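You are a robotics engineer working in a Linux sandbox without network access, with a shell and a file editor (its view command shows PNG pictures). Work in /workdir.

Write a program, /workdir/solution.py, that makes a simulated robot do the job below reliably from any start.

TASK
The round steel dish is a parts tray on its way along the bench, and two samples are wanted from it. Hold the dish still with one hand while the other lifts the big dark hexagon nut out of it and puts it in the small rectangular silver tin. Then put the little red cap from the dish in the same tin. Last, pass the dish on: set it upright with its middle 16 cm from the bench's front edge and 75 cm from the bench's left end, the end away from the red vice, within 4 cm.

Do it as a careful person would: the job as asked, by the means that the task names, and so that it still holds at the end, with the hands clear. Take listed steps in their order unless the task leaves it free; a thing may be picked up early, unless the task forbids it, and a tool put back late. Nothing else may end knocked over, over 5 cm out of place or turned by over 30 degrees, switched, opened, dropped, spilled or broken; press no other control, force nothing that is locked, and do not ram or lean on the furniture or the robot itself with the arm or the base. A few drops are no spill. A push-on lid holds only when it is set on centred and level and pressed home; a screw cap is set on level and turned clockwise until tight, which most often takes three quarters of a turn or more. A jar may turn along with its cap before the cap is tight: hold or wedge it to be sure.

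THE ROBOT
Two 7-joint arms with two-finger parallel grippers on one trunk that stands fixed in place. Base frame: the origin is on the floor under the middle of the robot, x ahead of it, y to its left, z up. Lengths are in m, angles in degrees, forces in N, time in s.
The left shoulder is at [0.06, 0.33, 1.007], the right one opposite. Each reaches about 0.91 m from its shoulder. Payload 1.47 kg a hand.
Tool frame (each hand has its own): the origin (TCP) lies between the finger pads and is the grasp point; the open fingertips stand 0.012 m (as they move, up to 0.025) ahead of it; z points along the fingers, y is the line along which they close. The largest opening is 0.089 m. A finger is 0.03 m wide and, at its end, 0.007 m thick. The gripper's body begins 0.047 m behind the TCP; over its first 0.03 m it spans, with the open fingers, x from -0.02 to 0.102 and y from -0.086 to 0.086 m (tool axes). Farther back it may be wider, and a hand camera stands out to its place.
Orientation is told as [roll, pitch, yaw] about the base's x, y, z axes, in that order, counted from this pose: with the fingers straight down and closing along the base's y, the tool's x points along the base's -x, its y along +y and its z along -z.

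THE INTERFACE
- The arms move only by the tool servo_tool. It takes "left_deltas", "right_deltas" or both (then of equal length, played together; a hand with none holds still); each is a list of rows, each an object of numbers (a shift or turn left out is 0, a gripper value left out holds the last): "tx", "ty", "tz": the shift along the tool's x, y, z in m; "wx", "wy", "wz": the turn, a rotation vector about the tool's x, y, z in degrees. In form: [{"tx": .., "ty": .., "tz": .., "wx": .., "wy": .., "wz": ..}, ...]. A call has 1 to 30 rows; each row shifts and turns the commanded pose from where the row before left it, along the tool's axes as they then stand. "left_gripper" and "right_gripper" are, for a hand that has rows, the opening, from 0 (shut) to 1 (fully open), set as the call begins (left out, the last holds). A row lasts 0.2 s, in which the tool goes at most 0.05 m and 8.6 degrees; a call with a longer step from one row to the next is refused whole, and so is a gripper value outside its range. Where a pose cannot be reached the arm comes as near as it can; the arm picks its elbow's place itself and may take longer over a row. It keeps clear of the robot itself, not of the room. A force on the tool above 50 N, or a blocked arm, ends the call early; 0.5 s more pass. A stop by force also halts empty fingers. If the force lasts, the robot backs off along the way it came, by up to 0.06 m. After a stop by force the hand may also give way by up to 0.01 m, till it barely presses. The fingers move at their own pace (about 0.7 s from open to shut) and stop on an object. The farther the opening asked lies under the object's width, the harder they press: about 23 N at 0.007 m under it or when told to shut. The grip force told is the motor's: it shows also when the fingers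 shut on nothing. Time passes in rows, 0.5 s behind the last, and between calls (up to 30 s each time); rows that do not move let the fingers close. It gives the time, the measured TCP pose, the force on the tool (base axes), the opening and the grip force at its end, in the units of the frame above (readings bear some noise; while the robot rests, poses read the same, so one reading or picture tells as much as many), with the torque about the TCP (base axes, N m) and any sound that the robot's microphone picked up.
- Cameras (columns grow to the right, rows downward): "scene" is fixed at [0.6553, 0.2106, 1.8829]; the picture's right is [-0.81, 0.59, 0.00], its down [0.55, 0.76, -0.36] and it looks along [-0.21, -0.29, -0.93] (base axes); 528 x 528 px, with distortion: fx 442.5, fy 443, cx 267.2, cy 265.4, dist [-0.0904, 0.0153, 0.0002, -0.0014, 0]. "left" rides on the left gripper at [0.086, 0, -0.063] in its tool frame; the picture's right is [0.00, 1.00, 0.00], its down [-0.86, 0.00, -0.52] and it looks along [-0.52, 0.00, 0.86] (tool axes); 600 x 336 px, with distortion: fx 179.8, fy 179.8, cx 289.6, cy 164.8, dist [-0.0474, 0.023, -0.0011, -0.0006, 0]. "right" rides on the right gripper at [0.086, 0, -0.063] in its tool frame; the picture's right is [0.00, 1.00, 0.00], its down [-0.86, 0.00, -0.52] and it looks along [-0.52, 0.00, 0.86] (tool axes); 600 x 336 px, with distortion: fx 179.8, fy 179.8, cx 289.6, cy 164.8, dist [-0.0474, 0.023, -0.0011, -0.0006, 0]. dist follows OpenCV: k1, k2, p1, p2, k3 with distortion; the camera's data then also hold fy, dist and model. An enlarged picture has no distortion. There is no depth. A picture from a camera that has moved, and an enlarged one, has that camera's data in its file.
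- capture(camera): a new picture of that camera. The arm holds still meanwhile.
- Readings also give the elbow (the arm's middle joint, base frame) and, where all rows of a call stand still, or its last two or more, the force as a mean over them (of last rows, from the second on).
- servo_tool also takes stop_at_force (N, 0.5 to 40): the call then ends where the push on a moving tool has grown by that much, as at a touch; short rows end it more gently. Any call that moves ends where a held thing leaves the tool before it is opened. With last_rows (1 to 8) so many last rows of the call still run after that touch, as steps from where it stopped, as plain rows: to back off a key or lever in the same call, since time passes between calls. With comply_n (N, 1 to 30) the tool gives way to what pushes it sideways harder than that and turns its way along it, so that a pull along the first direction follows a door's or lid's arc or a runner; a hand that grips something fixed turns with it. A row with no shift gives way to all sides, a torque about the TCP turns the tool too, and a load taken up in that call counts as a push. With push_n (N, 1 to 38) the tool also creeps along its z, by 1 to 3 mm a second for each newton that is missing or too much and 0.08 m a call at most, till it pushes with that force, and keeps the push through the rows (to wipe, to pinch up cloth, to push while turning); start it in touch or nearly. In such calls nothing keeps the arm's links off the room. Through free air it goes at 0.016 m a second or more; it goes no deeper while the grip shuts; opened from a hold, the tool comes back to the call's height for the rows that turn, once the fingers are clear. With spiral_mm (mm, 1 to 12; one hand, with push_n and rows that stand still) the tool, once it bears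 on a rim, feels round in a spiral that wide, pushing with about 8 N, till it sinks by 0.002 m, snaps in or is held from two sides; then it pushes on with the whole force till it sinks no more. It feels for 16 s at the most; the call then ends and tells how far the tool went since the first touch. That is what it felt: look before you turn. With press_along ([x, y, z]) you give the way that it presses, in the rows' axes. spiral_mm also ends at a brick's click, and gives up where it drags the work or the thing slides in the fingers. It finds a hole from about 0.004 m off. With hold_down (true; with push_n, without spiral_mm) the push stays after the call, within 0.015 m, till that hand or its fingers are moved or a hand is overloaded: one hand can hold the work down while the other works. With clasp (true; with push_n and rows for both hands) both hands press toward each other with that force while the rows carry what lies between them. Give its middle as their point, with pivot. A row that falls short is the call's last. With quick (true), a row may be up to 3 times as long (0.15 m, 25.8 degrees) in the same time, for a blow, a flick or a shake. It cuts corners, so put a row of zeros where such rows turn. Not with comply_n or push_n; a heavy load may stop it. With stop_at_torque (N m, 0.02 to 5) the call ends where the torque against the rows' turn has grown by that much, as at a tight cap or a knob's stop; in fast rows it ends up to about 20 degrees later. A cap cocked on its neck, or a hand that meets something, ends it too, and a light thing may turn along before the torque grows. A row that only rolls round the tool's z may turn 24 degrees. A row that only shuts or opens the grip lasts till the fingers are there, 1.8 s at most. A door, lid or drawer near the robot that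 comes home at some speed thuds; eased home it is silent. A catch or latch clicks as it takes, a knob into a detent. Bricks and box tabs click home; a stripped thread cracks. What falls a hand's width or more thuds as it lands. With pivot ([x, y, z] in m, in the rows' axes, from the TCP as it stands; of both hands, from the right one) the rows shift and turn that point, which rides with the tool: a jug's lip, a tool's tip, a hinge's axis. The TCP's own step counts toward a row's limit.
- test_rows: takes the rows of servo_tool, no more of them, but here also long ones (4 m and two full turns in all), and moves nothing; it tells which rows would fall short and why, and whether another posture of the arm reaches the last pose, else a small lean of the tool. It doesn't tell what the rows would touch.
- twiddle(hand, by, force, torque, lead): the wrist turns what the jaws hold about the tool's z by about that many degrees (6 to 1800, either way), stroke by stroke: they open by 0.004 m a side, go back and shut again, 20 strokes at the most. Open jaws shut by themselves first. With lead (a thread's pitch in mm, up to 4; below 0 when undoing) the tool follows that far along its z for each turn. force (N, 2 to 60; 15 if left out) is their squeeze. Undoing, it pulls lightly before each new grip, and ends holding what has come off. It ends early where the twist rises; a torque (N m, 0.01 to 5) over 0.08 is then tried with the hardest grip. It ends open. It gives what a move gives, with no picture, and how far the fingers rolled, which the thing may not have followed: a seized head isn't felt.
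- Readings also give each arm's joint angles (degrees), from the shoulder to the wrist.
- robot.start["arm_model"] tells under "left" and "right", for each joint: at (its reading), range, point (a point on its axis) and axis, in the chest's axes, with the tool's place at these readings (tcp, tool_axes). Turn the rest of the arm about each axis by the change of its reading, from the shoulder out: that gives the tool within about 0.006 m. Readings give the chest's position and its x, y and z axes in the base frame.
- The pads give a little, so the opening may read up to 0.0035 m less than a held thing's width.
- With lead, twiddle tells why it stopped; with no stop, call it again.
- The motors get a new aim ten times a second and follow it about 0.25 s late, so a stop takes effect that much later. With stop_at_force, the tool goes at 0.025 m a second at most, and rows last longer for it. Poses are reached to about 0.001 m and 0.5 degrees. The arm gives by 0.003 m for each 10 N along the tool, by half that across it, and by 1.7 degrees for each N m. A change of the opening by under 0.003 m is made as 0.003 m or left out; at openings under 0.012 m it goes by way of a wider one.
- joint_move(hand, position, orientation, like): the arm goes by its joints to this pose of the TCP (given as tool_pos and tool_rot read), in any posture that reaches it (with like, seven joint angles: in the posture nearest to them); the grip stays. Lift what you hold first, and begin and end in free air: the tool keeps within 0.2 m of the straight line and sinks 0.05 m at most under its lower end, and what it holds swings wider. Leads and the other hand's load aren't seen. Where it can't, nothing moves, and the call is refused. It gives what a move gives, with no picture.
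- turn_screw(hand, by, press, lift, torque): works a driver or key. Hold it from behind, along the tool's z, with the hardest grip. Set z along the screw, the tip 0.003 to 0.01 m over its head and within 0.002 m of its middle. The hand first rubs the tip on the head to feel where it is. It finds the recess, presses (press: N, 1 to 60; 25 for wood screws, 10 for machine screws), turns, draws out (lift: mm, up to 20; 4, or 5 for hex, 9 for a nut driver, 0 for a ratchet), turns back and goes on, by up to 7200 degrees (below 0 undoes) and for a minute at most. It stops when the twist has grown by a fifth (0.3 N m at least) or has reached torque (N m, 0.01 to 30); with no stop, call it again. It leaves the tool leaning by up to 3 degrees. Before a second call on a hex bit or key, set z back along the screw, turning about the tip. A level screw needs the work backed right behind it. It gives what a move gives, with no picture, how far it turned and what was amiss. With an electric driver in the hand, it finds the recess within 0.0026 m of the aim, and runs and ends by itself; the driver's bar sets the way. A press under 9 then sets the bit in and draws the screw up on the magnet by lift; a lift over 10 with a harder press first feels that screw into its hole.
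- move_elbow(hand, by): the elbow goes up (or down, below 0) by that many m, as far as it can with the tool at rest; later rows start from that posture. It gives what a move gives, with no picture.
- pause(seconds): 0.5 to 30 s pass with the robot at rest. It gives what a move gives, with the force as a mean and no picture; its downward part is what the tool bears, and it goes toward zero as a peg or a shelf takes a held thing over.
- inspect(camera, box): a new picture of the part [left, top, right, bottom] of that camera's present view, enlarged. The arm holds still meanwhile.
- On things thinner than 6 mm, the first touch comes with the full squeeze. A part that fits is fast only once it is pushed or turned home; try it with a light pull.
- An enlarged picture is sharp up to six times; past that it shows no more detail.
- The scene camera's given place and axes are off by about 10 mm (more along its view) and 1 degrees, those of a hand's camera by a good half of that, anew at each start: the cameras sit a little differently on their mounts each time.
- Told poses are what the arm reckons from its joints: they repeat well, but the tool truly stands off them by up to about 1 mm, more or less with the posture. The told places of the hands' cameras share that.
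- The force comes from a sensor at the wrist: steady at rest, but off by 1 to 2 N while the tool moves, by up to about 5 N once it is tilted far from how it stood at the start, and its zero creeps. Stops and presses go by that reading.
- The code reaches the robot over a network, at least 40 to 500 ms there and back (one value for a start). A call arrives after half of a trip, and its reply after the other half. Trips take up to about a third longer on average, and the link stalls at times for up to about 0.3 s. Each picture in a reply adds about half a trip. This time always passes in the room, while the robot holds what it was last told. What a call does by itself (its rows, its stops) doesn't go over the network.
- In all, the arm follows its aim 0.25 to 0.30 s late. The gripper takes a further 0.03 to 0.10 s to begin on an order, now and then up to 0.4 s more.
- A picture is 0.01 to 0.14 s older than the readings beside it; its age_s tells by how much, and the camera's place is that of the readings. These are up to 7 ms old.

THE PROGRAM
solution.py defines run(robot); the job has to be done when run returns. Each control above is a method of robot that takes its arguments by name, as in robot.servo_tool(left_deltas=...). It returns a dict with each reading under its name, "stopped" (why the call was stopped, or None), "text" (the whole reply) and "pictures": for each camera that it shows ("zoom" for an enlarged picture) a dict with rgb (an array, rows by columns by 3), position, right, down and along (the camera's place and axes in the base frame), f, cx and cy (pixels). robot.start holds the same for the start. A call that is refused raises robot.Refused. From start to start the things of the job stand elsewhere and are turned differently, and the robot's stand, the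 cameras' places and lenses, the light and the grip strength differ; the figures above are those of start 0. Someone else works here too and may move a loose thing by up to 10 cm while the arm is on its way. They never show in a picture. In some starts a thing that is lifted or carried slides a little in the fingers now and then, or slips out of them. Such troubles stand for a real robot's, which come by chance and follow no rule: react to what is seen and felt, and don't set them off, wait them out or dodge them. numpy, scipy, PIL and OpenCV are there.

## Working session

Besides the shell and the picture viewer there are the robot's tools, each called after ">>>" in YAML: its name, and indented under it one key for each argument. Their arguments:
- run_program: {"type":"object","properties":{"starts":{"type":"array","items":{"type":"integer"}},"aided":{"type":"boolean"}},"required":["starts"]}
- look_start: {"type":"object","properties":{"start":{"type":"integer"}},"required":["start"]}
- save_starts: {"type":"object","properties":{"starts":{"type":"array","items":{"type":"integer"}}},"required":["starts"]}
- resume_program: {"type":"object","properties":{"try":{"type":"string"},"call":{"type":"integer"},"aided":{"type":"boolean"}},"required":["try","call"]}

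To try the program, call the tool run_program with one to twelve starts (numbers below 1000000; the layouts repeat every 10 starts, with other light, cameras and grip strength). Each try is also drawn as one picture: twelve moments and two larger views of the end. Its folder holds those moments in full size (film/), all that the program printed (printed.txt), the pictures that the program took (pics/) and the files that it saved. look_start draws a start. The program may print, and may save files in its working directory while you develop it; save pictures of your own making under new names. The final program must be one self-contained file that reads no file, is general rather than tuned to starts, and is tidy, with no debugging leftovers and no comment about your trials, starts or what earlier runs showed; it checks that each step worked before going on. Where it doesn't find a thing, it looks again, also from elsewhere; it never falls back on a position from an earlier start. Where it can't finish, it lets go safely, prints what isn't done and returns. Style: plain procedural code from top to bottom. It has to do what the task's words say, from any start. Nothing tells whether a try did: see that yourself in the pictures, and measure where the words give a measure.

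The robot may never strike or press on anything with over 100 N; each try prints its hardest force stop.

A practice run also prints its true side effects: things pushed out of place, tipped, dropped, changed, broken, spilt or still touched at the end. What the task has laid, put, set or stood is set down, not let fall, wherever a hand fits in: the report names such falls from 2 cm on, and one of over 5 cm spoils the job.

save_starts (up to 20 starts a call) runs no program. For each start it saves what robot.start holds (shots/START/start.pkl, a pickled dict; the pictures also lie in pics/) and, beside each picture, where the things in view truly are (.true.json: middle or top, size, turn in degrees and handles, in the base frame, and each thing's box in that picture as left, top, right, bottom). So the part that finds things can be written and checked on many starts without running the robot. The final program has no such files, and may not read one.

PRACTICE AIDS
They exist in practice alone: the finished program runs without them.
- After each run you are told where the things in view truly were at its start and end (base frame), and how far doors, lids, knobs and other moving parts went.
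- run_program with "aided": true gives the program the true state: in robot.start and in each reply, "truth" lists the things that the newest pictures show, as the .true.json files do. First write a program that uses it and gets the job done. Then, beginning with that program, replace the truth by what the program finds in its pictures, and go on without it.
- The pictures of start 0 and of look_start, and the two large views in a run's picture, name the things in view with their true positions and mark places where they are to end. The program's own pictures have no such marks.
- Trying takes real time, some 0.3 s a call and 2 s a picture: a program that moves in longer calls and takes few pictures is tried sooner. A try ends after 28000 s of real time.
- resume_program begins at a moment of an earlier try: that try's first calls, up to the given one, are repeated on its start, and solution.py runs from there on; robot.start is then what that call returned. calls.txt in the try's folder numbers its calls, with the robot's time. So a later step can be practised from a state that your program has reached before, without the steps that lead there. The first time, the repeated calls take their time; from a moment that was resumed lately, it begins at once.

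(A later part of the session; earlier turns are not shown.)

```bash
cd /workdir && ls && cat runs/007_start0/log.txt | head -200; cat runs/007_start0/printed.txt
```

```text
__pycache__
build.sh
dev_tail.py
ed.py
lib0.py
lib1.py
m1.py
m2.py
montage.py
mounts.pkl
mp.py
my
o1.txt
p1_head.py
p2_vision.py
p3_things.py
p4_move.py
p5_job.py
pics
plan0.py
runs
shots
solution.py
start0
t1.py
t2.py
t3.py
t4.py
t_common.py
  glide left 0.540 0.240 1.170 -0 31 0 e 0.6 w 0.028 F -1.4 0.1 0.3  t 10.8
  glide right 0.540 -0.240 1.170 0 31 0 e 0.5 w 0.028 F 0.2 -0.2 0.1  t 10.8
  glide left 0.540 0.340 1.170 -0 31 0 e 0.8 w 0.028 F -1.5 0.6 -0.2  t 13.5
  glide right 0.540 -0.340 1.170 0 31 0 e 0.9 w 0.028 F -0.1 0.0 0.1  t 13.5
border 0.57 (array([ 5.24000990e-01, -2.26889923e-04,  9.28000000e-01]), 0.5)
! glide left 0.670 0.260 1.095 110 15 0 e 10.3 w 0.028 F -0.7 0.3 0.9  t 21.7 right hand out of reach, approached as far as the arm can:row 15 (row 15: the arm is stretched; short by 0.004 m and 3.0 degrees)
! glide right 0.675 -0.259 1.095 -110 15 0 e 15.6 w 0.028 F -0.2 -0.1 0.4  t 21.7 right hand out of reach, approached as far as the arm can:row 15 (row 15: the arm is stretched; short by 0.004 m and 3.0 degrees)
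  glide left 0.620 0.300 1.100 20 8 0 e 1.0 w 0.028 F -0.6 0.1 0.0  t 26.3
  glide right 0.626 -0.298 1.100 -20 8 0 e 1.0 w 0.028 F -0.1 -0.2 0.1  t 26.3
  glide left 0.514 0.335 1.034 -10 50 0 e 0.7 w 0.028 F -1.5 0.8 -0.5  t 30.7
  glide right 0.519 -0.333 1.034 10 50 0 e 0.7 w 0.028 F 0.0 -0.2 0.2  t 30.7
! glide left 0.670 0.361 1.095 -110 15 0 e 5.6 w 0.028 F 0.2 -0.1 -1.2  t 36.9 left hand out of reach, approached as far as the arm can:row 17 (row 17: the arm is stretched; short by 0.005 m and 3.0 degrees) right hand out of reach, approached as far as the arm can:row 17 (row 17: the arm is stretched; short by 0.009 m and 5.0 degrees)
! glide right 0.675 -0.360 1.095 110 15 0 e 8.0 w 0.028 F 0.0 -0.1 0.4  t 36.9 left hand out of reach, approached as far as the arm can:row 17 (row 17: the arm is stretched; short by 0.005 m and 3.0 degrees) right hand out of reach, approached as far as the arm can:row 17 (row 17: the arm is stretched; short by 0.009 m and 5.0 degrees)
mount left 1.2 -3.8 -4.0 -0.45 0.10 -0.01 0.9297 1352
mount right 4.3 2.3 4.4 -0.53 -0.07 0.21 0.9291 1316
  glide left 0.564 0.680 1.129 70 45 0 e 1.1 w 0.028 F -1.8 0.7 0.9  t 47.3
border 0.70 (array([0.52225568, 0.19976549, 0.92940669]), 0.0)
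border 0.81 (array([0.58225568, 0.988     , 0.92940669]), -90.0)
goal [0.68225568 0.238      0.92940669]
  glide left 0.420 0.300 1.129 0 20 0 e 1.9 w 0.028 F -0.5 0.6 0.5  t 51.4
  see tin #12 0.584 -0.340 0.929 27.0 180 bench 0.85 ok err 2 3 tilt 0
  glide right 0.509 -0.339 1.076 -1 25 0 e 1.6 w 0.028 F 0.2 -0.2 0.3  t 57.2
  see tin #13 0.583 -0.344 0.929 27.0 180 bench 0.90 ok err 1 -1 tilt 0
  see dish #13 0.682 -0.002 0.929 0.0 1 bench 0.71 ok err 2 -2 tilt 0
  glide right 0.615 -0.037 1.076 28 25 0 e 1.5 w 0.028 F 0.3 0.0 0.3  t 61.2
  see dish #14 0.680 -0.001 0.929 0.0 1 bench 0.88 ok err 0 -1 tilt 0
  see dish #15 0.679 0.000 0.929 0.0 1 bench 0.87 ok err -1 0 tilt 0
  see nut #16 0.689 -0.012 0.943 0.0 60 dish 0.82 ok err 1 0 tilt 0
  glide right 0.612 -0.036 1.076 28 25 0 e 0.6 w 0.028 F 0.2 0.1 0.1  t 64.3
  see dish #17 0.680 -0.001 0.929 0.0 1 bench 0.87 ok err 0 -1 tilt 0
  see cap #17 0.656 0.020 0.943 0.0 15 dish 1.00 ok err 1 0 tilt 0
  glide right 0.573 -0.176 1.077 28 25 0 e 1.0 w 0.028 F -0.6 -0.2 0.2  t 67.4
  glide left 0.708 0.086 1.029 -20 15 20 e 0.4 w 0.028 F 0.4 -0.4 -1.3  t 70.5
  glide left 0.708 0.086 1.024 -20 15 20 e 0.2 w 0.028 F 0.1 -0.3 -0.6  t 71.7
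  see dish #18 0.676 -0.001 0.929 0.0 1 bench 0.70 ok err -4 -1 tilt 0
  glide left 0.703 0.070 0.977 -20 15 20 e 0.5 w 0.028 F 0.1 -0.4 -0.7  t 75.4
grasp nut 30 20 0 cost 0.43 gap 0.016 left 0.006 [-0.7, -0.5, -0.9]
  glide right 0.686 -0.015 1.029 30 20 0 e 1.6 w 0.028 F 0.0 0.1 0.0  t 80.0
  glide right 0.686 -0.015 1.024 30 20 0 e 0.8 w 0.028 F -0.2 -0.1 -0.1  t 81.2
  see nut #20 0.689 -0.012 0.943 0.0 60 dish 0.76 ok err -0 0 tilt 0
  glide right 0.685 -0.014 1.009 30 20 0 e 0.8 w 0.044 F 0.1 0.2 0.2  t 85.8
  glide right 0.685 -0.014 0.974 30 20 0 e 0.3 w 0.044 F -0.1 0.0 0.4  t 88.3
  glide right 0.685 -0.014 1.012 30 20 -0 e 0.5 w 0.03 F 0.3 0.2 -0.6  t 92.3
place nut 28 20 0 cost -0.33
  glide right 0.602 -0.335 1.012 28 20 0 e 2.2 w 0.03 F 0.1 0.0 -0.4  t 98.0
  see tin #21 0.583 -0.346 0.929 30.0 180 bench 0.66 NO err 1 -3 tilt 0
  glide right 0.601 -0.335 1.029 29 20 -0 e 1.0 w 0.03 F 0.1 -0.2 -0.3  t 100.2
  glide right 0.508 -0.342 1.076 -2 25 0 e 0.3 w 0.03 F 0.0 -0.2 -0.2  t 102.2
  see tin #22 0.583 -0.343 0.929 27.0 180 bench 0.89 ok err 1 0 tilt 0
place nut 29 20 0 cost -0.33
  glide right 0.602 -0.334 1.012 29 20 0 e 0.6 w 0.03 F 0.3 0.0 -0.3  t 107.2
  see tin #23 0.583 -0.344 0.929 27.0 180 bench 0.65 NO err 1 -1 tilt 0
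  glide right 0.603 -0.334 1.029 29 19 -0 e 0.9 w 0.03 F 0.3 -0.3 -0.2  t 109.4
  glide right 0.508 -0.341 1.076 -1 25 0 e 0.8 w 0.03 F 0.1 -0.1 -0.1  t 111.5
  see tin #24 0.583 -0.343 0.929 27.0 180 bench 0.89 ok err 1 0 tilt 0
place nut 29 20 0 cost -0.33
  glide right 0.602 -0.334 1.012 29 20 0 e 1.2 w 0.03 F 0.3 0.0 -0.5  t 116.3
  see tin #25 0.582 -0.343 0.929 24.0 180 bench 0.64 NO err 0 0 tilt 0
  glide right 0.602 -0.333 1.029 29 20 -0 e 0.4 w 0.03 F 0.0 0.0 -0.1  t 118.6
  glide right 0.508 -0.341 1.076 -1 25 0 e 0.5 w 0.03 F 0.4 -0.2 -0.1  t 120.7
  see tin #26 0.583 -0.343 0.929 27.0 180 bench 0.89 ok err 1 0 tilt 0
place nut 29 20 0 cost -0.33
  glide right 0.602 -0.334 1.012 29 20 0 e 0.4 w 0.03 F 0.1 0.0 -0.5  t 125.7
  see tin #27 0.582 -0.342 0.929 24.0 180 bench 0.62 NO err 0 1 tilt 0
  glide right 0.602 -0.334 1.029 29 20 -0 e 0.3 w 0.03 F 0.2 -0.1 -0.2  t 127.9
  glide right 0.508 -0.341 1.076 -1 25 0 e 0.3 w 0.03 F 0.5 -0.2 -0.4  t 130.0
  see tin #28 0.583 -0.343 0.929 27.0 180 bench 0.90 ok err 1 0 tilt 0
place nut 29 20 0 cost -0.33
  glide right 0.602 -0.334 1.012 29 20 0 e 0.6 w 0.03 F 0.2 -0.4 -0.2  t 135.1
  see tin #29 0.583 -0.345 0.929 30.0 180 bench 0.63 NO err 1 -2 tilt 0
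  glide right 0.602 -0.334 1.029 28 19 0 e 0.6 w 0.03 F 0.6 -0.3 -0.5  t 137.4
  glide right 0.508 -0.341 1.076 -1 25 0 e 1.0 w 0.03 F 0.5 -0.2 -0.2  t 139.5
  see tin #30 0.584 -0.343 0.929 27.0 180 bench 0.89 ok err 2 0 tilt 0
place nut 29 20 0 cost -0.33
  glide right 0.603 -0.334 1.012 29 20 0 e 1.0 w 0.03 F 0.2 0.3 -0.4  t 144.4
  see tin #31 0.583 -0.343 0.929 27.0 180 bench 0.63 NO err 1 0 tilt 0
  glide right 0.604 -0.333 1.029 28 20 0 e 0.9 w 0.03 F 0.6 0.5 -0.3  t 146.7
  glide right 0.509 -0.341 1.076 -1 25 -0 e 0.9 w 0.03 F 0.2 -0.2 -0.3  t 148.8
  see tin #32 0.583 -0.343 0.929 27.0 180 bench 0.89 ok err 1 0 tilt 0
! glide right 0.508 -0.342 0.954 -1 25 0 e 49.4 w 0.03 F -0.2 -0.3 1.0 stopped in row 17 (right hand): the force on the tool changed by as much as t 154.1
  glide right 0.508 -0.341 1.053 -1 25 0 e 0.7 w 0.0364 F 0.2 -0.4 0.4  t 158.1
  glide left 0.703 0.070 0.976 -21 15 20 e 0.2 w 0.006 F 0.2 -0.6 -1.0  t 159.4
  glide left 0.709 0.086 1.023 -21 15 20 e 0.7 w 0.028 F 0.6 -0.3 -1.2  t 163.3
  glide right 0.420 -0.300 1.129 -0 20 0 e 0.6 w 0.0364 F 0.1 0.0 -0.1  t 165.2
  glide left 0.420 0.300 1.129 0 20 0 e 0.6 w 0.028 F -0.4 0.5 -0.4  t 168.3
cpu 25.800663143 pics 33
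Not done: the nut into the tin, the cap into the tin, the dish to its new place (the nut doesn't go down into the tin).
```

```bash
cd /workdir && cat p1_head.py p2_vision.py
```

```text
"""Take the nut and the red cap from the steel dish into the tin, then pass the dish on.

The hand cameras are first calibrated on the bench top, and the bench's height, front edge
and left end are measured. Things are found by their outlines in pictures that are redrawn
as plan views. The left hand holds the dish by its wall, the right hand moves the samples.
Lengths are in m and angles in degrees, in the base frame unless said otherwise.
"""
import itertools

import cv2
import numpy as np
from scipy.optimize import least_squares
from scipy.spatial import cKDTree
from scipy.spatial.distance import cdist
from scipy.spatial.transform import Rotation

# Where the dish is to go.
FROM_FRONT_EDGE, FROM_LEFT_END = 0.16, 0.75

# The things; heights count from the surface that each stands on.
DISH_RADIUS, DISH_HEIGHT = 0.0745, 0.042
DISH_FLOOR_RADIUS, DISH_FLOOR, DISH_FLARE = 0.061, 0.014, 20.0
TIN_HALF, TIN_CORNER, TIN_HEIGHT, TIN_FLOOR = np.array([0.0525, 0.04]), 0.012, 0.04, 0.004
NUT_WIDTH, NUT_HEIGHT, NUT_BORE = 0.03, 0.02, 0.0095
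CAP_WIDTH, CAP_HEIGHT = 0.015, 0.013
VESSELS, SAMPLES = ("dish", "tin"), ("nut", "cap")

# The robot.
HANDS = ("left", "right")
SIDE = {"left": 1, "right": -1}
SHOULDER = {"left": np.array([0.06, 0.33, 1.007]), "right": np.array([0.06, -0.33, 1.007])}
ARM_LENGTH, WRIST_BACK, WRIST_ASIDE = 0.645, 0.247, 0.076
FULL_OPENING, FINGER_TIP, FINGER_HALF = 0.089, 0.0245, 0.015
CAMERA = np.array([0.086, 0.0, -0.063])
SIGHT = np.array([-0.309, 0.0, 0.951])  # a line of sight clear of the fingers, tool axes
FINGERS_DOWN = np.diag([-1.0, 1.0, -1.0])
UP = np.array([0.0, 0.0, 1.0])

# The way of working.
HOVER = 0.05  # a hand takes its last look this far short of a grasp
TRAVEL_HEIGHT = 0.1  # of the TCP over the bench, when the hand is empty
CARRY_HEIGHT = DISH_HEIGHT + 0.01  # of a sample's underside over the bench
DISH_LIFT = 0.012
TAKE_PLAY, RELEASE_PLAY, WALL_OPENING = 0.014, 0.007, 0.028
ATTEMPTS = 6


# ---------------------------------------------------------------- geometry

def wrap(angle):
    return (angle + 180.0) % 360.0 - 180.0


def toward(azimuth):
    """The level unit vector (or vectors) of an azimuth."""
    a = np.radians(azimuth)
    return np.stack([np.cos(a), np.sin(a), np.zeros_like(a)], axis=-1)


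def azimuth_of(vector):
    return float(np.degrees(np.arctan2(vector[1], vector[0])))


def about_z(angle):
    return np.column_stack([toward(angle), toward(angle + 90.0), UP])


def at_height(point, z):
    return np.array([point[0], point[1], z])


def apart(a, b):
    """The distance between two points in plan."""
    return float(np.hypot(a[0] - b[0], a[1] - b[1]))


def circle(radius):
    """An outline: points and their outward normals."""
    normals = toward(np.arange(0.0, 360.0, 3.0))
    return radius * normals, normals


def hexagon(width):
    sides = np.repeat(np.arange(0.0, 360.0, 60.0), 20)
    along = np.tile(np.linspace(-0.25, 0.25, 20), 6)[:, None]
    return width * (toward(sides) / 2 + along * toward(sides + 90.0)), toward(sides)


def rounded_box(half, corner):
    points, normals = [], []
    for side in range(4):
        ahead, aside = half[side % 2] - corner, half[1 - side % 2] - corner
        straight = [(s, 0.0) for s in np.arange(0.001 - aside, aside, 0.002)]
        bent = [(aside, a) for a in np.linspace(0.0, 90.0, round(corner / 0.0013))]
        for s, bend in straight + bent:
            normals.append(toward(90.0 * side + bend))
            points.append(about_z(90.0 * side) @ [ahead, s, 0.0] + corner * normals[-1])
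    return np.array(points), np.array(normals)


def joined(*outlines):
    return tuple(np.vstack(parts) for parts in zip(*outlines))


# How each thing can stand: its outline at the height "level", the turn after which it looks
# the same, its width between the fingers, and the least score at which it counts as seen.
STANCES = {
    "dish": [dict(outline=circle(DISH_RADIUS), level=DISH_HEIGHT, period=1, least=0.6)],
    "tin": [dict(outline=rounded_box(TIN_HALF - 0.001, TIN_CORNER), level=TIN_HEIGHT,
                 period=180, least=0.72)],
    "nut": [dict(outline=joined(hexagon(NUT_WIDTH), circle(NUT_BORE)), level=NUT_HEIGHT,
                 period=60, width=NUT_WIDTH, least=0.6),
            dict(outline=joined(rounded_box([NUT_HEIGHT / 2, NUT_WIDTH * 0.577], 0.0),
                                rounded_box([NUT_HEIGHT / 2, NUT_WIDTH * 0.3], 0.0)),
                 level=NUT_WIDTH * 0.75, period=180, width=NUT_HEIGHT, least=0.62)],
    "cap": [dict(outline=circle(CAP_WIDTH / 2), level=CAP_HEIGHT * 0.6, period=15,
                 width=CAP_WIDTH, least=0.65)],
}


# ---------------------------------------------------------------- the hands' shape and reach

def attitude(azimuth, lean=0.0, tip=0.0):
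    """Tool axes with the camera's side toward azimuth, raised by lean and tipped sideways."""
    turn = Rotation.from_euler("ZXY", [azimuth + 180.0, tip, lean], degrees=True)
    return turn.as_matrix() @ FINGERS_DOWN


def heading(hand, place):
    return azimuth_of(place - SHOULDER[hand])


def attitude_angles(hand, pose):
    """Azimuth, lean and tip of a pose, the azimuth counted within the wrist's one turn."""
    turn, tip, lean = Rotation.from_matrix(pose[1] @ FINGERS_DOWN).as_euler("ZXY", degrees=True)
    ahead = heading(hand, pose[0])
    return np.array([ahead + wrap(turn - 180.0 - ahead), lean, tip])


def shifted(pose, by):
    return pose[0] + by, pose[1]


def between(hand, start, end, steps):
    """The poses on the straight way from start to end, both included."""
    first, last = attitude_angles(hand, start), attitude_angles(hand, end)
    return [(start[0] + (end[0] - start[0]) * t, attitude(*(first + (last - first) * t)))
            for t in np.linspace(0.0, 1.0, steps + 1)]


def hand_balls(pose, opening):
    """The hand as balls, the camera's last: their centres and radii."""
    balls = []
    for s in (-1, 1):
        balls += [[x, s * (opening / 2 + 0.0035), z, 0.004] for x in (-0.0115, 0.0, 0.0115)
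                  for z in (0.021, 0.013, 0.005, -0.003, -0.011)]
        balls += [[x, s * (opening / 2 + 0.007), z, 0.006] for x in (-0.004, 0.004)
                  for z in (0.008, -0.002, -0.012)]
        balls += [[0, s * (0.012 + opening * 0.5), -0.024, 0.013],
                  [0, s * (0.026 + opening * 0.44), -0.032 - opening * 0.15, 0.014],
                  [0, s * (0.040 + opening * 0.38), -0.040 - opening * 0.3, 0.015]]
    for z, radius in ((-0.067, 0.026), (-0.09, 0.03), (-0.115, 0.034), (-0.14, 0.038)):
        balls += [[0, s * (0.056 - radius), z, radius] for s in (-1, 0, 1)]
    balls += [[0, 0, z, 0.046] for z in (-0.18, -0.22, -0.26)]
    balls += [[-0.042, 0, -0.1, 0.028], [0.06, 0, -0.105, 0.012], [0.09, 0, -0.076, 0.022]]
    balls = np.array(balls)
    return pose[0] + balls[:, :3] @ pose[1].T, balls[:, 3]


def hands_gap(one, other):
    return float((cdist(one[0], other[0]) - one[1][:, None] - other[1]).min())


def spare_reach(hand, pose):
    """How much farther the arm could stretch; below zero also where the wrist's turn ends."""
    x, y, z = pose[1].T @ (SHOULDER[hand] - pose[0]) + [0.0, 0.0, WRIST_BACK]
    if abs(azimuth_of((x, y))) < 30.0:
        return -1.0
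    return float(ARM_LENGTH - np.hypot(np.hypot(x, y) - WRIST_ASIDE, z))


# ---------------------------------------------------------------- pictures

def camera_frame(view, mount=None):
    """The camera's place and axes, corrected by the shift and turn of its mount."""
    mount = view["mount"] if mount is None else mount
    axes = np.column_stack([view["right"], view["down"], view["along"]])
    return (np.asarray(view["position"]) + axes @ mount[:3],
            axes @ Rotation.from_rotvec(mount[3:]).as_matrix())


def project(view, points):
    """The columns and rows at which points show."""
    place, axes = camera_frame(view)
    local = (points - place) @ axes
    depth = np.maximum(local[..., 2], 1e-3)
    x, y = np.clip(local[..., 0] / depth, -4, 4), np.clip(local[..., 1] / depth, -4, 4)
    k1, k2, p1, p2, k3 = view.get("dist", np.zeros(5))
    r2 = x * x + y * y
    radial = 1 + r2 * (k1 + r2 * (k2 + r2 * k3))
    u = x * radial + 2 * p1 * x * y + p2 * (r2 + 2 * x * x)
    v = y * radial + 2 * p2 * x * y + p1 * (r2 + 2 * y * y)
    return view["cx"] + view["f"] * u, view["cy"] + view.get("fy", view["f"]) * v


def unhidden(view, hands):
    """A mask of the pixels that show neither hand nor the picture's border."""
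    mask = np.zeros(view["rgb"].shape[:2], np.uint8)
    mask[3:-3, 3:-3] = 1
    place, axes = camera_frame(view)
    ring = toward(np.arange(0.0, 360.0, 30.0))[:, :2]
    for centres, radii in hands:
        for centre, radius in zip(centres, radii + 0.003):
            if (centre - place) @ axes[:, 2] > radius / 2:
                across = np.linalg.svd((centre - place)[None])[2][1:]
                rim = np.column_stack(project(view, centre + 1.1 * radius * ring @ across))
                cv2.fillConvexPoly(mask, cv2.convexHull(rim.clip(-9000, 9000).astype(np.int32)), 0)
    return mask


def level_grid(middle, half_x, half_y, step, turn=0.0):
    """Points on a level plane; the first index runs along x, the second along y."""
    xs, ys = (step * np.arange(-round(h / step), round(h / step) + 1) for h in (half_x, half_y))
    return middle + xs[:, None, None] * toward(turn) + ys[None, :, None] * toward(turn + 90.0)


def plan_view(view, grid):
    """The picture redrawn on a grid, and which of the grid's points it shows."""
    u, v = (c.astype(np.float32) for c in project(view, grid))
    rgb = np.asarray(view["rgb"], np.float32)
    seen = cv2.remap(view["mask"], u, v, cv2.INTER_NEAREST) > 0
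    return cv2.remap(rgb, u, v, cv2.INTER_LINEAR, borderMode=cv2.BORDER_REPLICATE), seen


def blur(image, sigma):
    return cv2.GaussianBlur(image, (0, 0), sigma)


def shade(rgb):
    """Brightness on a log scale, so that contrasts don't depend on the light."""
    return np.log(rgb.mean(axis=-1) + 12.0)


def texture(view, grid):
    """The fine pattern of a surface, without its shading and glare."""
    rgb, seen = plan_view(view, grid)
    fine = blur(shade(rgb), 1.0) - blur(shade(rgb), 3.5)
    return (fine / np.sqrt(blur(fine * fine, 6.0) + 2e-5) * seen).astype(np.float32), seen


# ---------------------------------------------------------------- the bench

def bench_height(pairs):
    """The height at which the two views of each pair show the same pattern."""
    heights = np.arange(0.70, 1.08, 0.004)
    scores = np.zeros(len(heights))
    for (first, second), (i, z) in itertools.product(pairs, enumerate(heights)):
        middle = (np.asarray(first["position"]) + second["position"]) / 2 + [0.06, 0.0, 0.0]
        grid = level_grid(at_height(middle, z), 0.11, 0.2, 0.002)
        a, b = texture(first, grid)[0], texture(second, grid)[0]
        scores[i] += cv2.matchTemplate(a, b[2:-2], cv2.TM_CCORR_NORMED).max()
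    return float(heights[scores.argmax()])


def shared_spots(first, second, grid, play):
    """Pairs of grid points at which two views show the same patch of the bench top."""
    (a, seen_a), (b, seen_b) = texture(first, grid), texture(second, grid)
    half, wide, spots = 16, 16 + play, []
    for i, j in itertools.product(*(range(wide, n - wide, 14) for n in a.shape)):
        patch = np.s_[i - half:i + half + 1, j - half:j + half + 1]
        if not (seen_a[patch].all() and seen_b[patch].all()):
            continue
        fit = cv2.matchTemplate(b[i - wide:i + wide + 1, j - wide:j + wide + 1], a[patch],
                                cv2.TM_CCOEFF_NORMED)
        r, c = np.unravel_index(fit.argmax(), fit.shape)
        if fit[r, c] < 0.6 or not (3 <= r < 2 * play - 2 and 3 <= c < 2 * play - 2):
            continue
        around = fit[r - 3:r + 4, c - 3:c + 4].copy()
        around[1:-1, 1:-1] = -1
        if around.max() > 0.75 * fit[r, c]:  # a straight edge fits all along itself
            continue
        di, dj = ((f[0] - f[2]) / (2 * (f[0] - 2 * f[1] + f[2]) - 1e-9)
                  for f in (fit[r - 1:r + 2, c], fit[r, c - 1:c + 2]))
        shift = ((r + di - play) * (grid[1, 0] - grid[0, 0])
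                 + (c + dj - play) * (grid[0, 1] - grid[0, 0]))
        spots.append([grid[i, j], grid[i, j] + shift])
    return np.array(spots)


def fit_mount(views, middle, play):
    """Fit a camera's mount and the bench's height so that all views agree on the bench top.

    Gives the mount, the height and the number of patches that then agree.
    """
    grid = level_grid(middle, 0.18, 0.25, 0.0015)
    links = []
    for pair in itertools.combinations(views, 2):
        spots = shared_spots(*pair, grid, play)
        if len(spots) >= 5:
            frames = [camera_frame(view) for view in pair]
            links.append([(pair[k], (spots[:, k] - frames[k][0]) @ frames[k][1]) for k in (0, 1)])
    if not links:
        return views[0]["mount"], middle[2], 0

    def on_bench(view, rays, guess):
        place, axes = camera_frame(view, guess[:6])
        rays = rays @ axes.T
        return place[:2] + rays[:, :2] * (guess[6] - place[2]) / rays[:, 2:]

    def misses(guess):
        return np.vstack([on_bench(*a, guess) - on_bench(*b, guess) for a, b in links])

    def costs(guess, scale):
        return np.r_[misses(guess).ravel() / scale, guess[:6] / 0.02]

    guess = np.r_[views[0]["mount"], middle[2]]
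    for scale, loss in ((0.002, "soft_l1"), (0.001, "cauchy")):
        guess = least_squares(costs, guess, args=(scale,), loss=loss, x_scale=0.01).x
    return guess[:6], guess[6], int((np.linalg.norm(misses(guess), axis=1) < 0.0015).sum())


def bench_border(views, middle, inward, swing, depth, length):
    """The straight line where the light bench top ends over the dark floor.

    It is sought within depth of middle, with its inward normal within swing of inward.
    Gives a point on the line and that normal's azimuth, or None.
    """
    step, band, best = 0.002, 20, (0.0, None, None)
    for turn in inward + np.arange(-swing, swing + 0.1, 0.5):
        grid = level_grid(middle, depth, length, step, turn)
        votes, counts = 0.0, 0.0
        for view in views:
            rgb, seen = plan_view(view, grid)
            light = blur(np.log(rgb[..., 0] + 12.0), 0.8)
            smooth = cv2.blur(light, (1, band))
            sharp = np.roll(light, -1, axis=0) - np.roll(light, 1, axis=0)
            broad = np.roll(smooth, -band // 2 - 1, axis=0) - np.roll(smooth, band // 2, axis=0)
            vote = np.tanh(np.maximum(sharp, 0) / 0.5) * np.clip(broad / 0.6, 0, 1)
            votes, counts = votes + (vote * seen).sum(axis=1), counts + seen.sum(axis=1)
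        score = (votes / np.maximum(counts, 0.6 * counts.max() + 1))[band:-band]
        if score.max() > best[0]:
            best = (score.max(), grid[band + score.argmax(), grid.shape[1] // 2], float(turn))
    DBG('border', best)
    return best[1:] if best[0] > 0.2 else None
```

```bash
cd /workdir && cat p3_things.py p4_move.py
```

```text
# ---------------------------------------------------------------- the things

def edge_field(views, grid, faint):
    """How the edges run on a grid (as doubled angles, nearly unweighted), and where it is seen."""
    field, count = 0.0, 0.0
    for view in views:
        rgb, seen = plan_view(view, grid)
        light = blur(shade(rgb), 0.8)
        gx, gy = np.gradient(light)
        parts = blur(np.dstack([gx * gx - gy * gy, 2 * gx * gy, gx * gx + gy * gy]), 0.7)
        field = field + parts[..., :2] / (parts[..., 2:] + faint ** 2) * seen[..., None]
        count = count + seen[..., None]
    return (field / np.maximum(count, 1)).astype(np.float32), (count > 0).astype(np.float32)


def match_outline(views, middle, spread, step, outline, turns, faint, allowed):
    """Where a level outline fits the views best, at middle's height and within spread (x, y).

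    Gives the place, the turn and a score from 0 to 1.
    """
    half = int(np.linalg.norm(outline[0], axis=1).max() / step) + 2
    grid = level_grid(middle, spread[0] + half * step, spread[1] + half * step, step)
    field, seen = edge_field(views, grid, faint)
    places = grid[half:-half, half:-half]
    possible = allowed(places)
    best = (middle, 0.0, 0.0)
    for turn in turns:
        points, normals = (part @ about_z(turn).T for part in outline)
        nx, ny = normals[:, 0], normals[:, 1]
        stencil = np.zeros((2 * half + 1, 2 * half + 1, 2), np.float32)
        cells = np.round(points[:, :2] / step).astype(int) + half
        np.add.at(stencil, tuple(cells.T), np.c_[nx * nx - ny * ny, 2 * nx * ny] / len(points))
        share = cv2.matchTemplate(seen, np.linalg.norm(stencil, axis=2), cv2.TM_CCORR)
        score = cv2.matchTemplate(field, stencil, cv2.TM_CCORR) / np.maximum(share, 0.7) * possible
        if score.max() > best[2]:
            best = (places.reshape(-1, 3)[score.argmax()], float(turn), float(score.max()))
    return best


def redness(rgb):
    return (rgb[..., 0] - rgb[..., 1]) / (rgb[..., 0] + rgb[..., 1] + 20.0)


def match_red_spot(views, middle, spread, step, allowed):
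    """Where a red spot of the cap's size is, with no red around it: place, turn and score."""
    grid = level_grid(middle, spread[0] + 0.02, spread[1] + 0.02, step)
    radii = np.linalg.norm(level_grid(np.zeros(3), 0.02, 0.02, step), axis=-1)
    disc, ring = radii < CAP_WIDTH / 2, (radii > 0.011) & (radii < 0.02)
    stencil = (disc / disc.sum() - ring / ring.sum()).astype(np.float32)
    score = np.zeros(grid.shape[:2])
    for view in views:
        rgb, seen = plan_view(view, grid)
        red = np.clip((redness(rgb) - 0.13) / 0.12, 0, 1) * seen
        score = np.maximum(score, cv2.filter2D(red.astype(np.float32), -1, stencil))
    score = score * allowed(grid)
    return grid.reshape(-1, 3)[score.argmax()], 0.0, float(score.max())


def inside(job, vessel, points):
    """Whether points lie, in plan, inside the dish or the tin."""
    offsets = ((points - job[vessel]["foot"]) @ about_z(job[vessel]["turn"]))[..., :2]
    if vessel == "dish":
        return np.linalg.norm(offsets, axis=-1) < DISH_FLOOR_RADIUS + 0.004
    return (np.abs(offsets) < TIN_HALF - 0.004).all(axis=-1)


def over(job, support, points):
    """Whether points lie over a support: a vessel, or the bare front part of the bench."""
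    if support in VESSELS:
        return inside(job, support, points)
    depth = (points - job["edge"]) @ toward(job["inward"])
    return (depth > 0.0) & (depth < 0.38)


def recognise(job, views, name, middle, spread, step, leniency=0.0):
    """The thing as the views show it within spread of middle, or None."""
    floors = {"bench": 0.0}
    if name not in VESSELS:
        floors.update(dish=DISH_FLOOR, tin=TIN_FLOOR)
    for stance in STANCES[name]:
        sightings = []
        for support, floor in floors.items():
            def allowed(points):
                taken = [inside(job, v, points) for v in VESSELS if v in floors and v != support]
                return over(job, support, points) & ~np.any(taken, axis=0)

            centre = at_height(middle, job["bench"] + floor + stance["level"])
            if name == "cap":
                place, turn, score = match_red_spot(views, centre, spread, step, allowed)
            else:
                place, turn, score = match_outline(
                    views, centre, spread, step, stance["outline"],
                    np.arange(0, stance["period"], 3), 0.01 if name == "nut" else 0.02, allowed)
            sightings.append(dict(stance, foot=place - UP * stance["level"], turn=turn,
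                                  score=score, support=support))
        best = max(sightings, key=lambda sighting: sighting["score"])
        DBG('see', name, best, leniency)
        if best["score"] > stance["least"] - leniency:
            return best
    return None


def surface_points(name, thing):
    """Points on the upright faces of a thing, which the hands have to keep clear of."""
    rings = []
    for t in np.linspace(0.0, 1.0, 9):
        if name == "dish":
            radius = DISH_FLOOR_RADIUS + t * (DISH_RADIUS - DISH_FLOOR_RADIUS)
            height = DISH_FLOOR + t * (DISH_HEIGHT - DISH_FLOOR)
            rings += [circle(radius - inset)[0] + UP * height for inset in (0.0, 0.004)]
        elif name == "tin":
            rings += [rounded_box(TIN_HALF - inset, TIN_CORNER - 0.004)[0] + UP * t * TIN_HEIGHT
                      for inset in (0.0, 0.007 - 0.003 * t)]
        else:
            rings.append(thing["outline"][0] + UP * t * max(thing["level"], CAP_HEIGHT))
    return thing["foot"] + np.vstack(rings) @ about_z(thing["turn"]).T


def obstacles(job, leaving_out):
    return cKDTree(np.vstack([surface_points(name, job[name]) for name in STANCES
                              if name != leaving_out and name in job]))


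# ---------------------------------------------------------------- moving

def pose_of(job, hand):
    turn = Rotation.from_euler("xyz", job["reading"][hand + "_tool_rot"], degrees=True)
    return np.array(job["reading"][hand + "_tool_pos"], float), turn.as_matrix() @ FINGERS_DOWN


def balls_of(job, hand):
    return hand_balls(pose_of(job, hand), job["reading"][hand + "_width"])


def other(hand):
    return "right" if hand == "left" else "left"


def row(start, end):
    shift = start[1].T @ (end[0] - start[0])
    turn = Rotation.from_matrix(start[1].T @ end[1]).as_rotvec(degrees=True)
    return dict(zip(("tx", "ty", "tz", "wx", "wy", "wz"), map(float, [*shift, *turn])))


def glide(job, targets, pace=0.04, **limits):
    """Move hands straight to their poses, by pace a row. False if the move was stopped."""
    steps = 1
    for hand, end in targets.items():
        start = pose_of(job, hand)
        turn = np.abs(attitude_angles(hand, end) - attitude_angles(hand, start)).sum()
        steps = max(steps, int(np.linalg.norm(end[0] - start[0]) / pace) + 1, int(turn / 8.0) + 1)
    rows = {}
    for hand, end in targets.items():
        way = between(hand, pose_of(job, hand), end, steps)
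        rows[hand + "_deltas"] = [row(a, b) for a, b in zip(way, way[1:] + way[-1:])]
    for first in range(0, steps + 1, 30):
        part = {key: value[first:first + 30] for key, value in rows.items()}
        job["reading"] = job["robot"].servo_tool(**part, **limits)
        if job["reading"]["stopped"]:
            DBG('glide', job, targets)
            return False
    DBG('glide', job, targets)
    return True


def short_of(job, hand, pose):
    return float(np.linalg.norm(pose_of(job, hand)[0] - pose[0]))


def settle(job, hand, pose):
    """Make up what is missing to a pose. True if the hand is then there."""
    for tolerance in (0.002, 0.003, 0.005):
        turn = Rotation.from_matrix(pose_of(job, hand)[1].T @ pose[1]).magnitude()
        if short_of(job, hand, pose) < tolerance and np.degrees(turn) < 2.0:
            return True
        glide(job, {hand: pose}, pace=0.02)
    return False


def way_round(job, hand, start, end):
    """The stations from start to end, stepping aside to turn where the other hand is near."""
    blocker, opening = balls_of(job, other(hand)), job["reading"][hand + "_width"]

    def gap(poses):
        return min(hands_gap(hand_balls(pose, opening), blocker) for pose in poses)

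    wanted = min(0.03, gap([start, end]) - 0.004)
    for aside in (0.0, 0.06, 0.12, 0.18):
        step = np.array([-0.3, SIDE[hand], 0.0]) * aside
        stations = [shifted(pose, step) for pose in (start, end) if aside and gap([pose]) < 0.12]
        stations.append(end)
        if all(gap(between(hand, a, b, 12)) >= wanted for a, b in zip([start] + stations, stations)):
            break
    return stations


def travel(job, hand, pose):
    """Take an empty hand to a pose, over the things on the bench. True if it got there."""
    start, end = (shifted(p, UP * max(0.0, job["bench"] + TRAVEL_HEIGHT - p[0][2]))
                  for p in (pose_of(job, hand), pose))
    for station in [start] + way_round(job, hand, start, end) + [pose]:
        turned = not np.allclose(pose_of(job, hand)[1], station[1], atol=0.03)
        if (turned or short_of(job, hand, station) > 0.008) and not glide(job, {hand: station}):
            return False
    return settle(job, hand, pose)


def set_fingers(job, hand, opening):
    job["reading"] = job["robot"].servo_tool(**{
        hand + "_deltas": [{"tx": 0.0}] * 4, hand + "_gripper": float(opening / FULL_OPENING)})


def is_gripping(job, hand):
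    """Whether the fingers press on something."""
    reading = job["reading"]
    return reading[hand + "_width"] > 0.002 and reading[hand + "_gripper_force"] > 5.0


def park(job, hand):
    """Take a hand up and back to its own side, clear of everything."""
    place = np.array([0.42, 0.3 * SIDE[hand], job["bench"] + 0.2])
    travel(job, hand, (place, attitude(0.0, 20.0)))


# ---------------------------------------------------------------- choosing poses

def sight_pose(target, distance, azimuth, lean):
    """The pose from which the hand's camera has the target in free view at that distance."""
    axes = attitude(azimuth, lean)
    return target - axes @ (CAMERA + SIGHT * distance), axes


def grip_pose(point, azimuth, lean, tip=0.0):
    """The pose that brings the fingertips' lower corners down to either side of a point."""
    axes, slant = attitude(azimuth, lean, tip), np.sin(np.radians(lean))
    rise = (FINGER_HALF - 0.012 * abs(slant)) * abs(slant)
    down = attitude(azimuth, 0.0, tip)[:, 2]
    return point - axes @ [-0.012 * slant, 0.0, FINGER_TIP] - down * rise, axes


def shortfall(value, least, ample):
    """A cost that is nil where a margin is ample, 1 where it just does, and endless below."""
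    return np.inf if value < least else (max(0.0, ample - value) / (ample - least)) ** 2


def cheapest_first(options):
    return sorted((o for o in options if np.isfinite(o["cost"])), key=lambda o: o["cost"])


def sample_grasps(job, name):
    """The right hand's ways to take a sample and to get it into the tin at the same lean."""
    thing, tin, options = job[name], job["tin"]["foot"], []
    tree = obstacles(job, name)
    for lean in range(-30, 46, 5):
        at_tin = max(spare_reach("right", grip_pose(tin + UP * CARRY_HEIGHT, azimuth, lean))
                     for azimuth in heading("right", tin) + np.array([35.0, 130.0]))
        for turn, play in itertools.product(range(90, 450, thing["period"]), (TAKE_PLAY, 0.008)):
            azimuth, opening = thing["turn"] + turn, thing["width"] + play
            pose = grip_pose(thing["foot"] + UP * 0.0025, azimuth, lean)
            centres, radii = hand_balls(pose, opening)
            swept = (np.vstack([centres + UP * z for z in np.linspace(0.0, HOVER, 4)]),
                     np.tile(radii, 4))
            cost = (shortfall((tree.query(swept[0])[0] - swept[1]).min(), -0.002, 0.005)
                    + shortfall(spare_reach("right", shifted(pose, UP * HOVER)), 0.005, 0.045)
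                    + shortfall(at_tin, 0.0, 0.04) + 0.3 * (play < TAKE_PLAY)
                    + ((lean - 5) / 35) ** 2 + (wrap(azimuth - heading("right", pose[0])) / 300) ** 2)
            options.append(dict(cost=cost, pose=pose, opening=opening, swept=swept))
    return cheapest_first(options)


def wall_grasps(job, destination):
    """The left hand's ways to take the dish by its flared wall and have it at destination."""
    dish, options = job["dish"]["foot"], []
    tree = obstacles(job, "dish")
    for bearing, side, lean in itertools.product(range(50, 201, 10), (-1, 1), (-15, 0, 15, 30)):
        azimuth, tip = bearing - 90.0 * side, DISH_FLARE * side
        back = -attitude(azimuth, 0.0, tip)[:, 2]
        rim = dish + toward(bearing) * (DISH_RADIUS - 0.002) + UP * DISH_HEIGHT
        pose = grip_pose(rim - back * 0.022, azimuth, lean, tip)
        centres, radii = hand_balls(pose, WALL_OPENING)
        cost = (shortfall((tree.query(centres)[0] - radii).min(), -0.002, 0.006)
                + shortfall(spare_reach("left", shifted(pose, back * HOVER)), 0.003, 0.05)
                + shortfall(spare_reach("left", shifted(pose, destination - dish)), 0.003, 0.05)
                + (lean / 50) ** 2 + (wrap(azimuth - heading("left", pose[0])) / 300) ** 2)
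        options.append(dict(cost=cost, pose=pose, back=back, balls=hand_balls(pose, 0.006)))
    return cheapest_first(options)


def beside(grasps, balls):
    """Those of the grasps that leave room for the other hand, with its nearness in their cost."""
    return cheapest_first(
        dict(grasp, cost=grasp["cost"] + shortfall(hands_gap(grasp["swept"], balls), 0.006, 0.026))
        for grasp in grasps)


def holding_grasp(job):
    """The hold on the dish that best leaves the nut free for the other hand, or None."""
    takes, pairs = sample_grasps(job, "nut")[:60], []
    for hold in wall_grasps(job, job["dish"]["foot"])[:60]:
        pairs += [dict(hold, cost=hold["cost"] + take["cost"])
                  for take in beside(takes, hold["balls"])[:1]]
    return min(pairs, key=lambda pair: pair["cost"], default=None)


def place_in_tin(job, name, taken):
    """Where to set down a sample that was taken in that pose: the hand's pose and its foot."""
    thing, tin, options = job[name], job["tin"], []
    tree = obstacles(job, name)
    azimuth, lean, _ = attitude_angles("right", taken)
    body = surface_points(name, thing)[::29]
    centres, radii = hand_balls(taken, thing["width"] + RELEASE_PLAY)
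    centres, radii = np.vstack([centres, body]) - thing["foot"], np.r_[radii, np.zeros(len(body))]
    low = centres[:, 2] - radii < TIN_HEIGHT + 0.008
    centres, radii = centres[low], radii[low]
    spots = level_grid(tin["foot"] + UP * TIN_FLOOR, 0.03, 0.015, 0.0025, tin["turn"])
    spots = spots[:, ::2].reshape(-1, 3)
    # The nut goes toward one end, to leave room for the cap.
    room = np.abs((spots - tin["foot"]) @ toward(tin["turn"])) * (40.0 if name == "nut" else 0.0)
    for swing in range(-140, 141, 10):
        turned = heading("right", tin["foot"]) + swing
        turn = about_z(turned - azimuth)
        gaps = (tree.query(spots[:, None] + centres @ turn.T, distance_upper_bound=0.04)[0] - radii)
        costs = [3 * shortfall(gap, -0.006, 0.011) for gap in gaps.min(axis=1)] - room
        foot = spots[costs.argmin()]
        pose = foot + turn @ (taken[0] - thing["foot"]), attitude(turned, lean)
        cost = (costs.min() + (swing / 300) ** 2
                + shortfall(spare_reach("right", shifted(pose, UP * CARRY_HEIGHT)), -0.005, 0.035))
        options.append(dict(cost=cost, pose=pose, foot=foot, gap=gaps.min(axis=1)[costs.argmin()]))
    best = min(options, key=lambda option: option["cost"])
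    DBG('place', name, best)
    return best["pose"], best["foot"]
```

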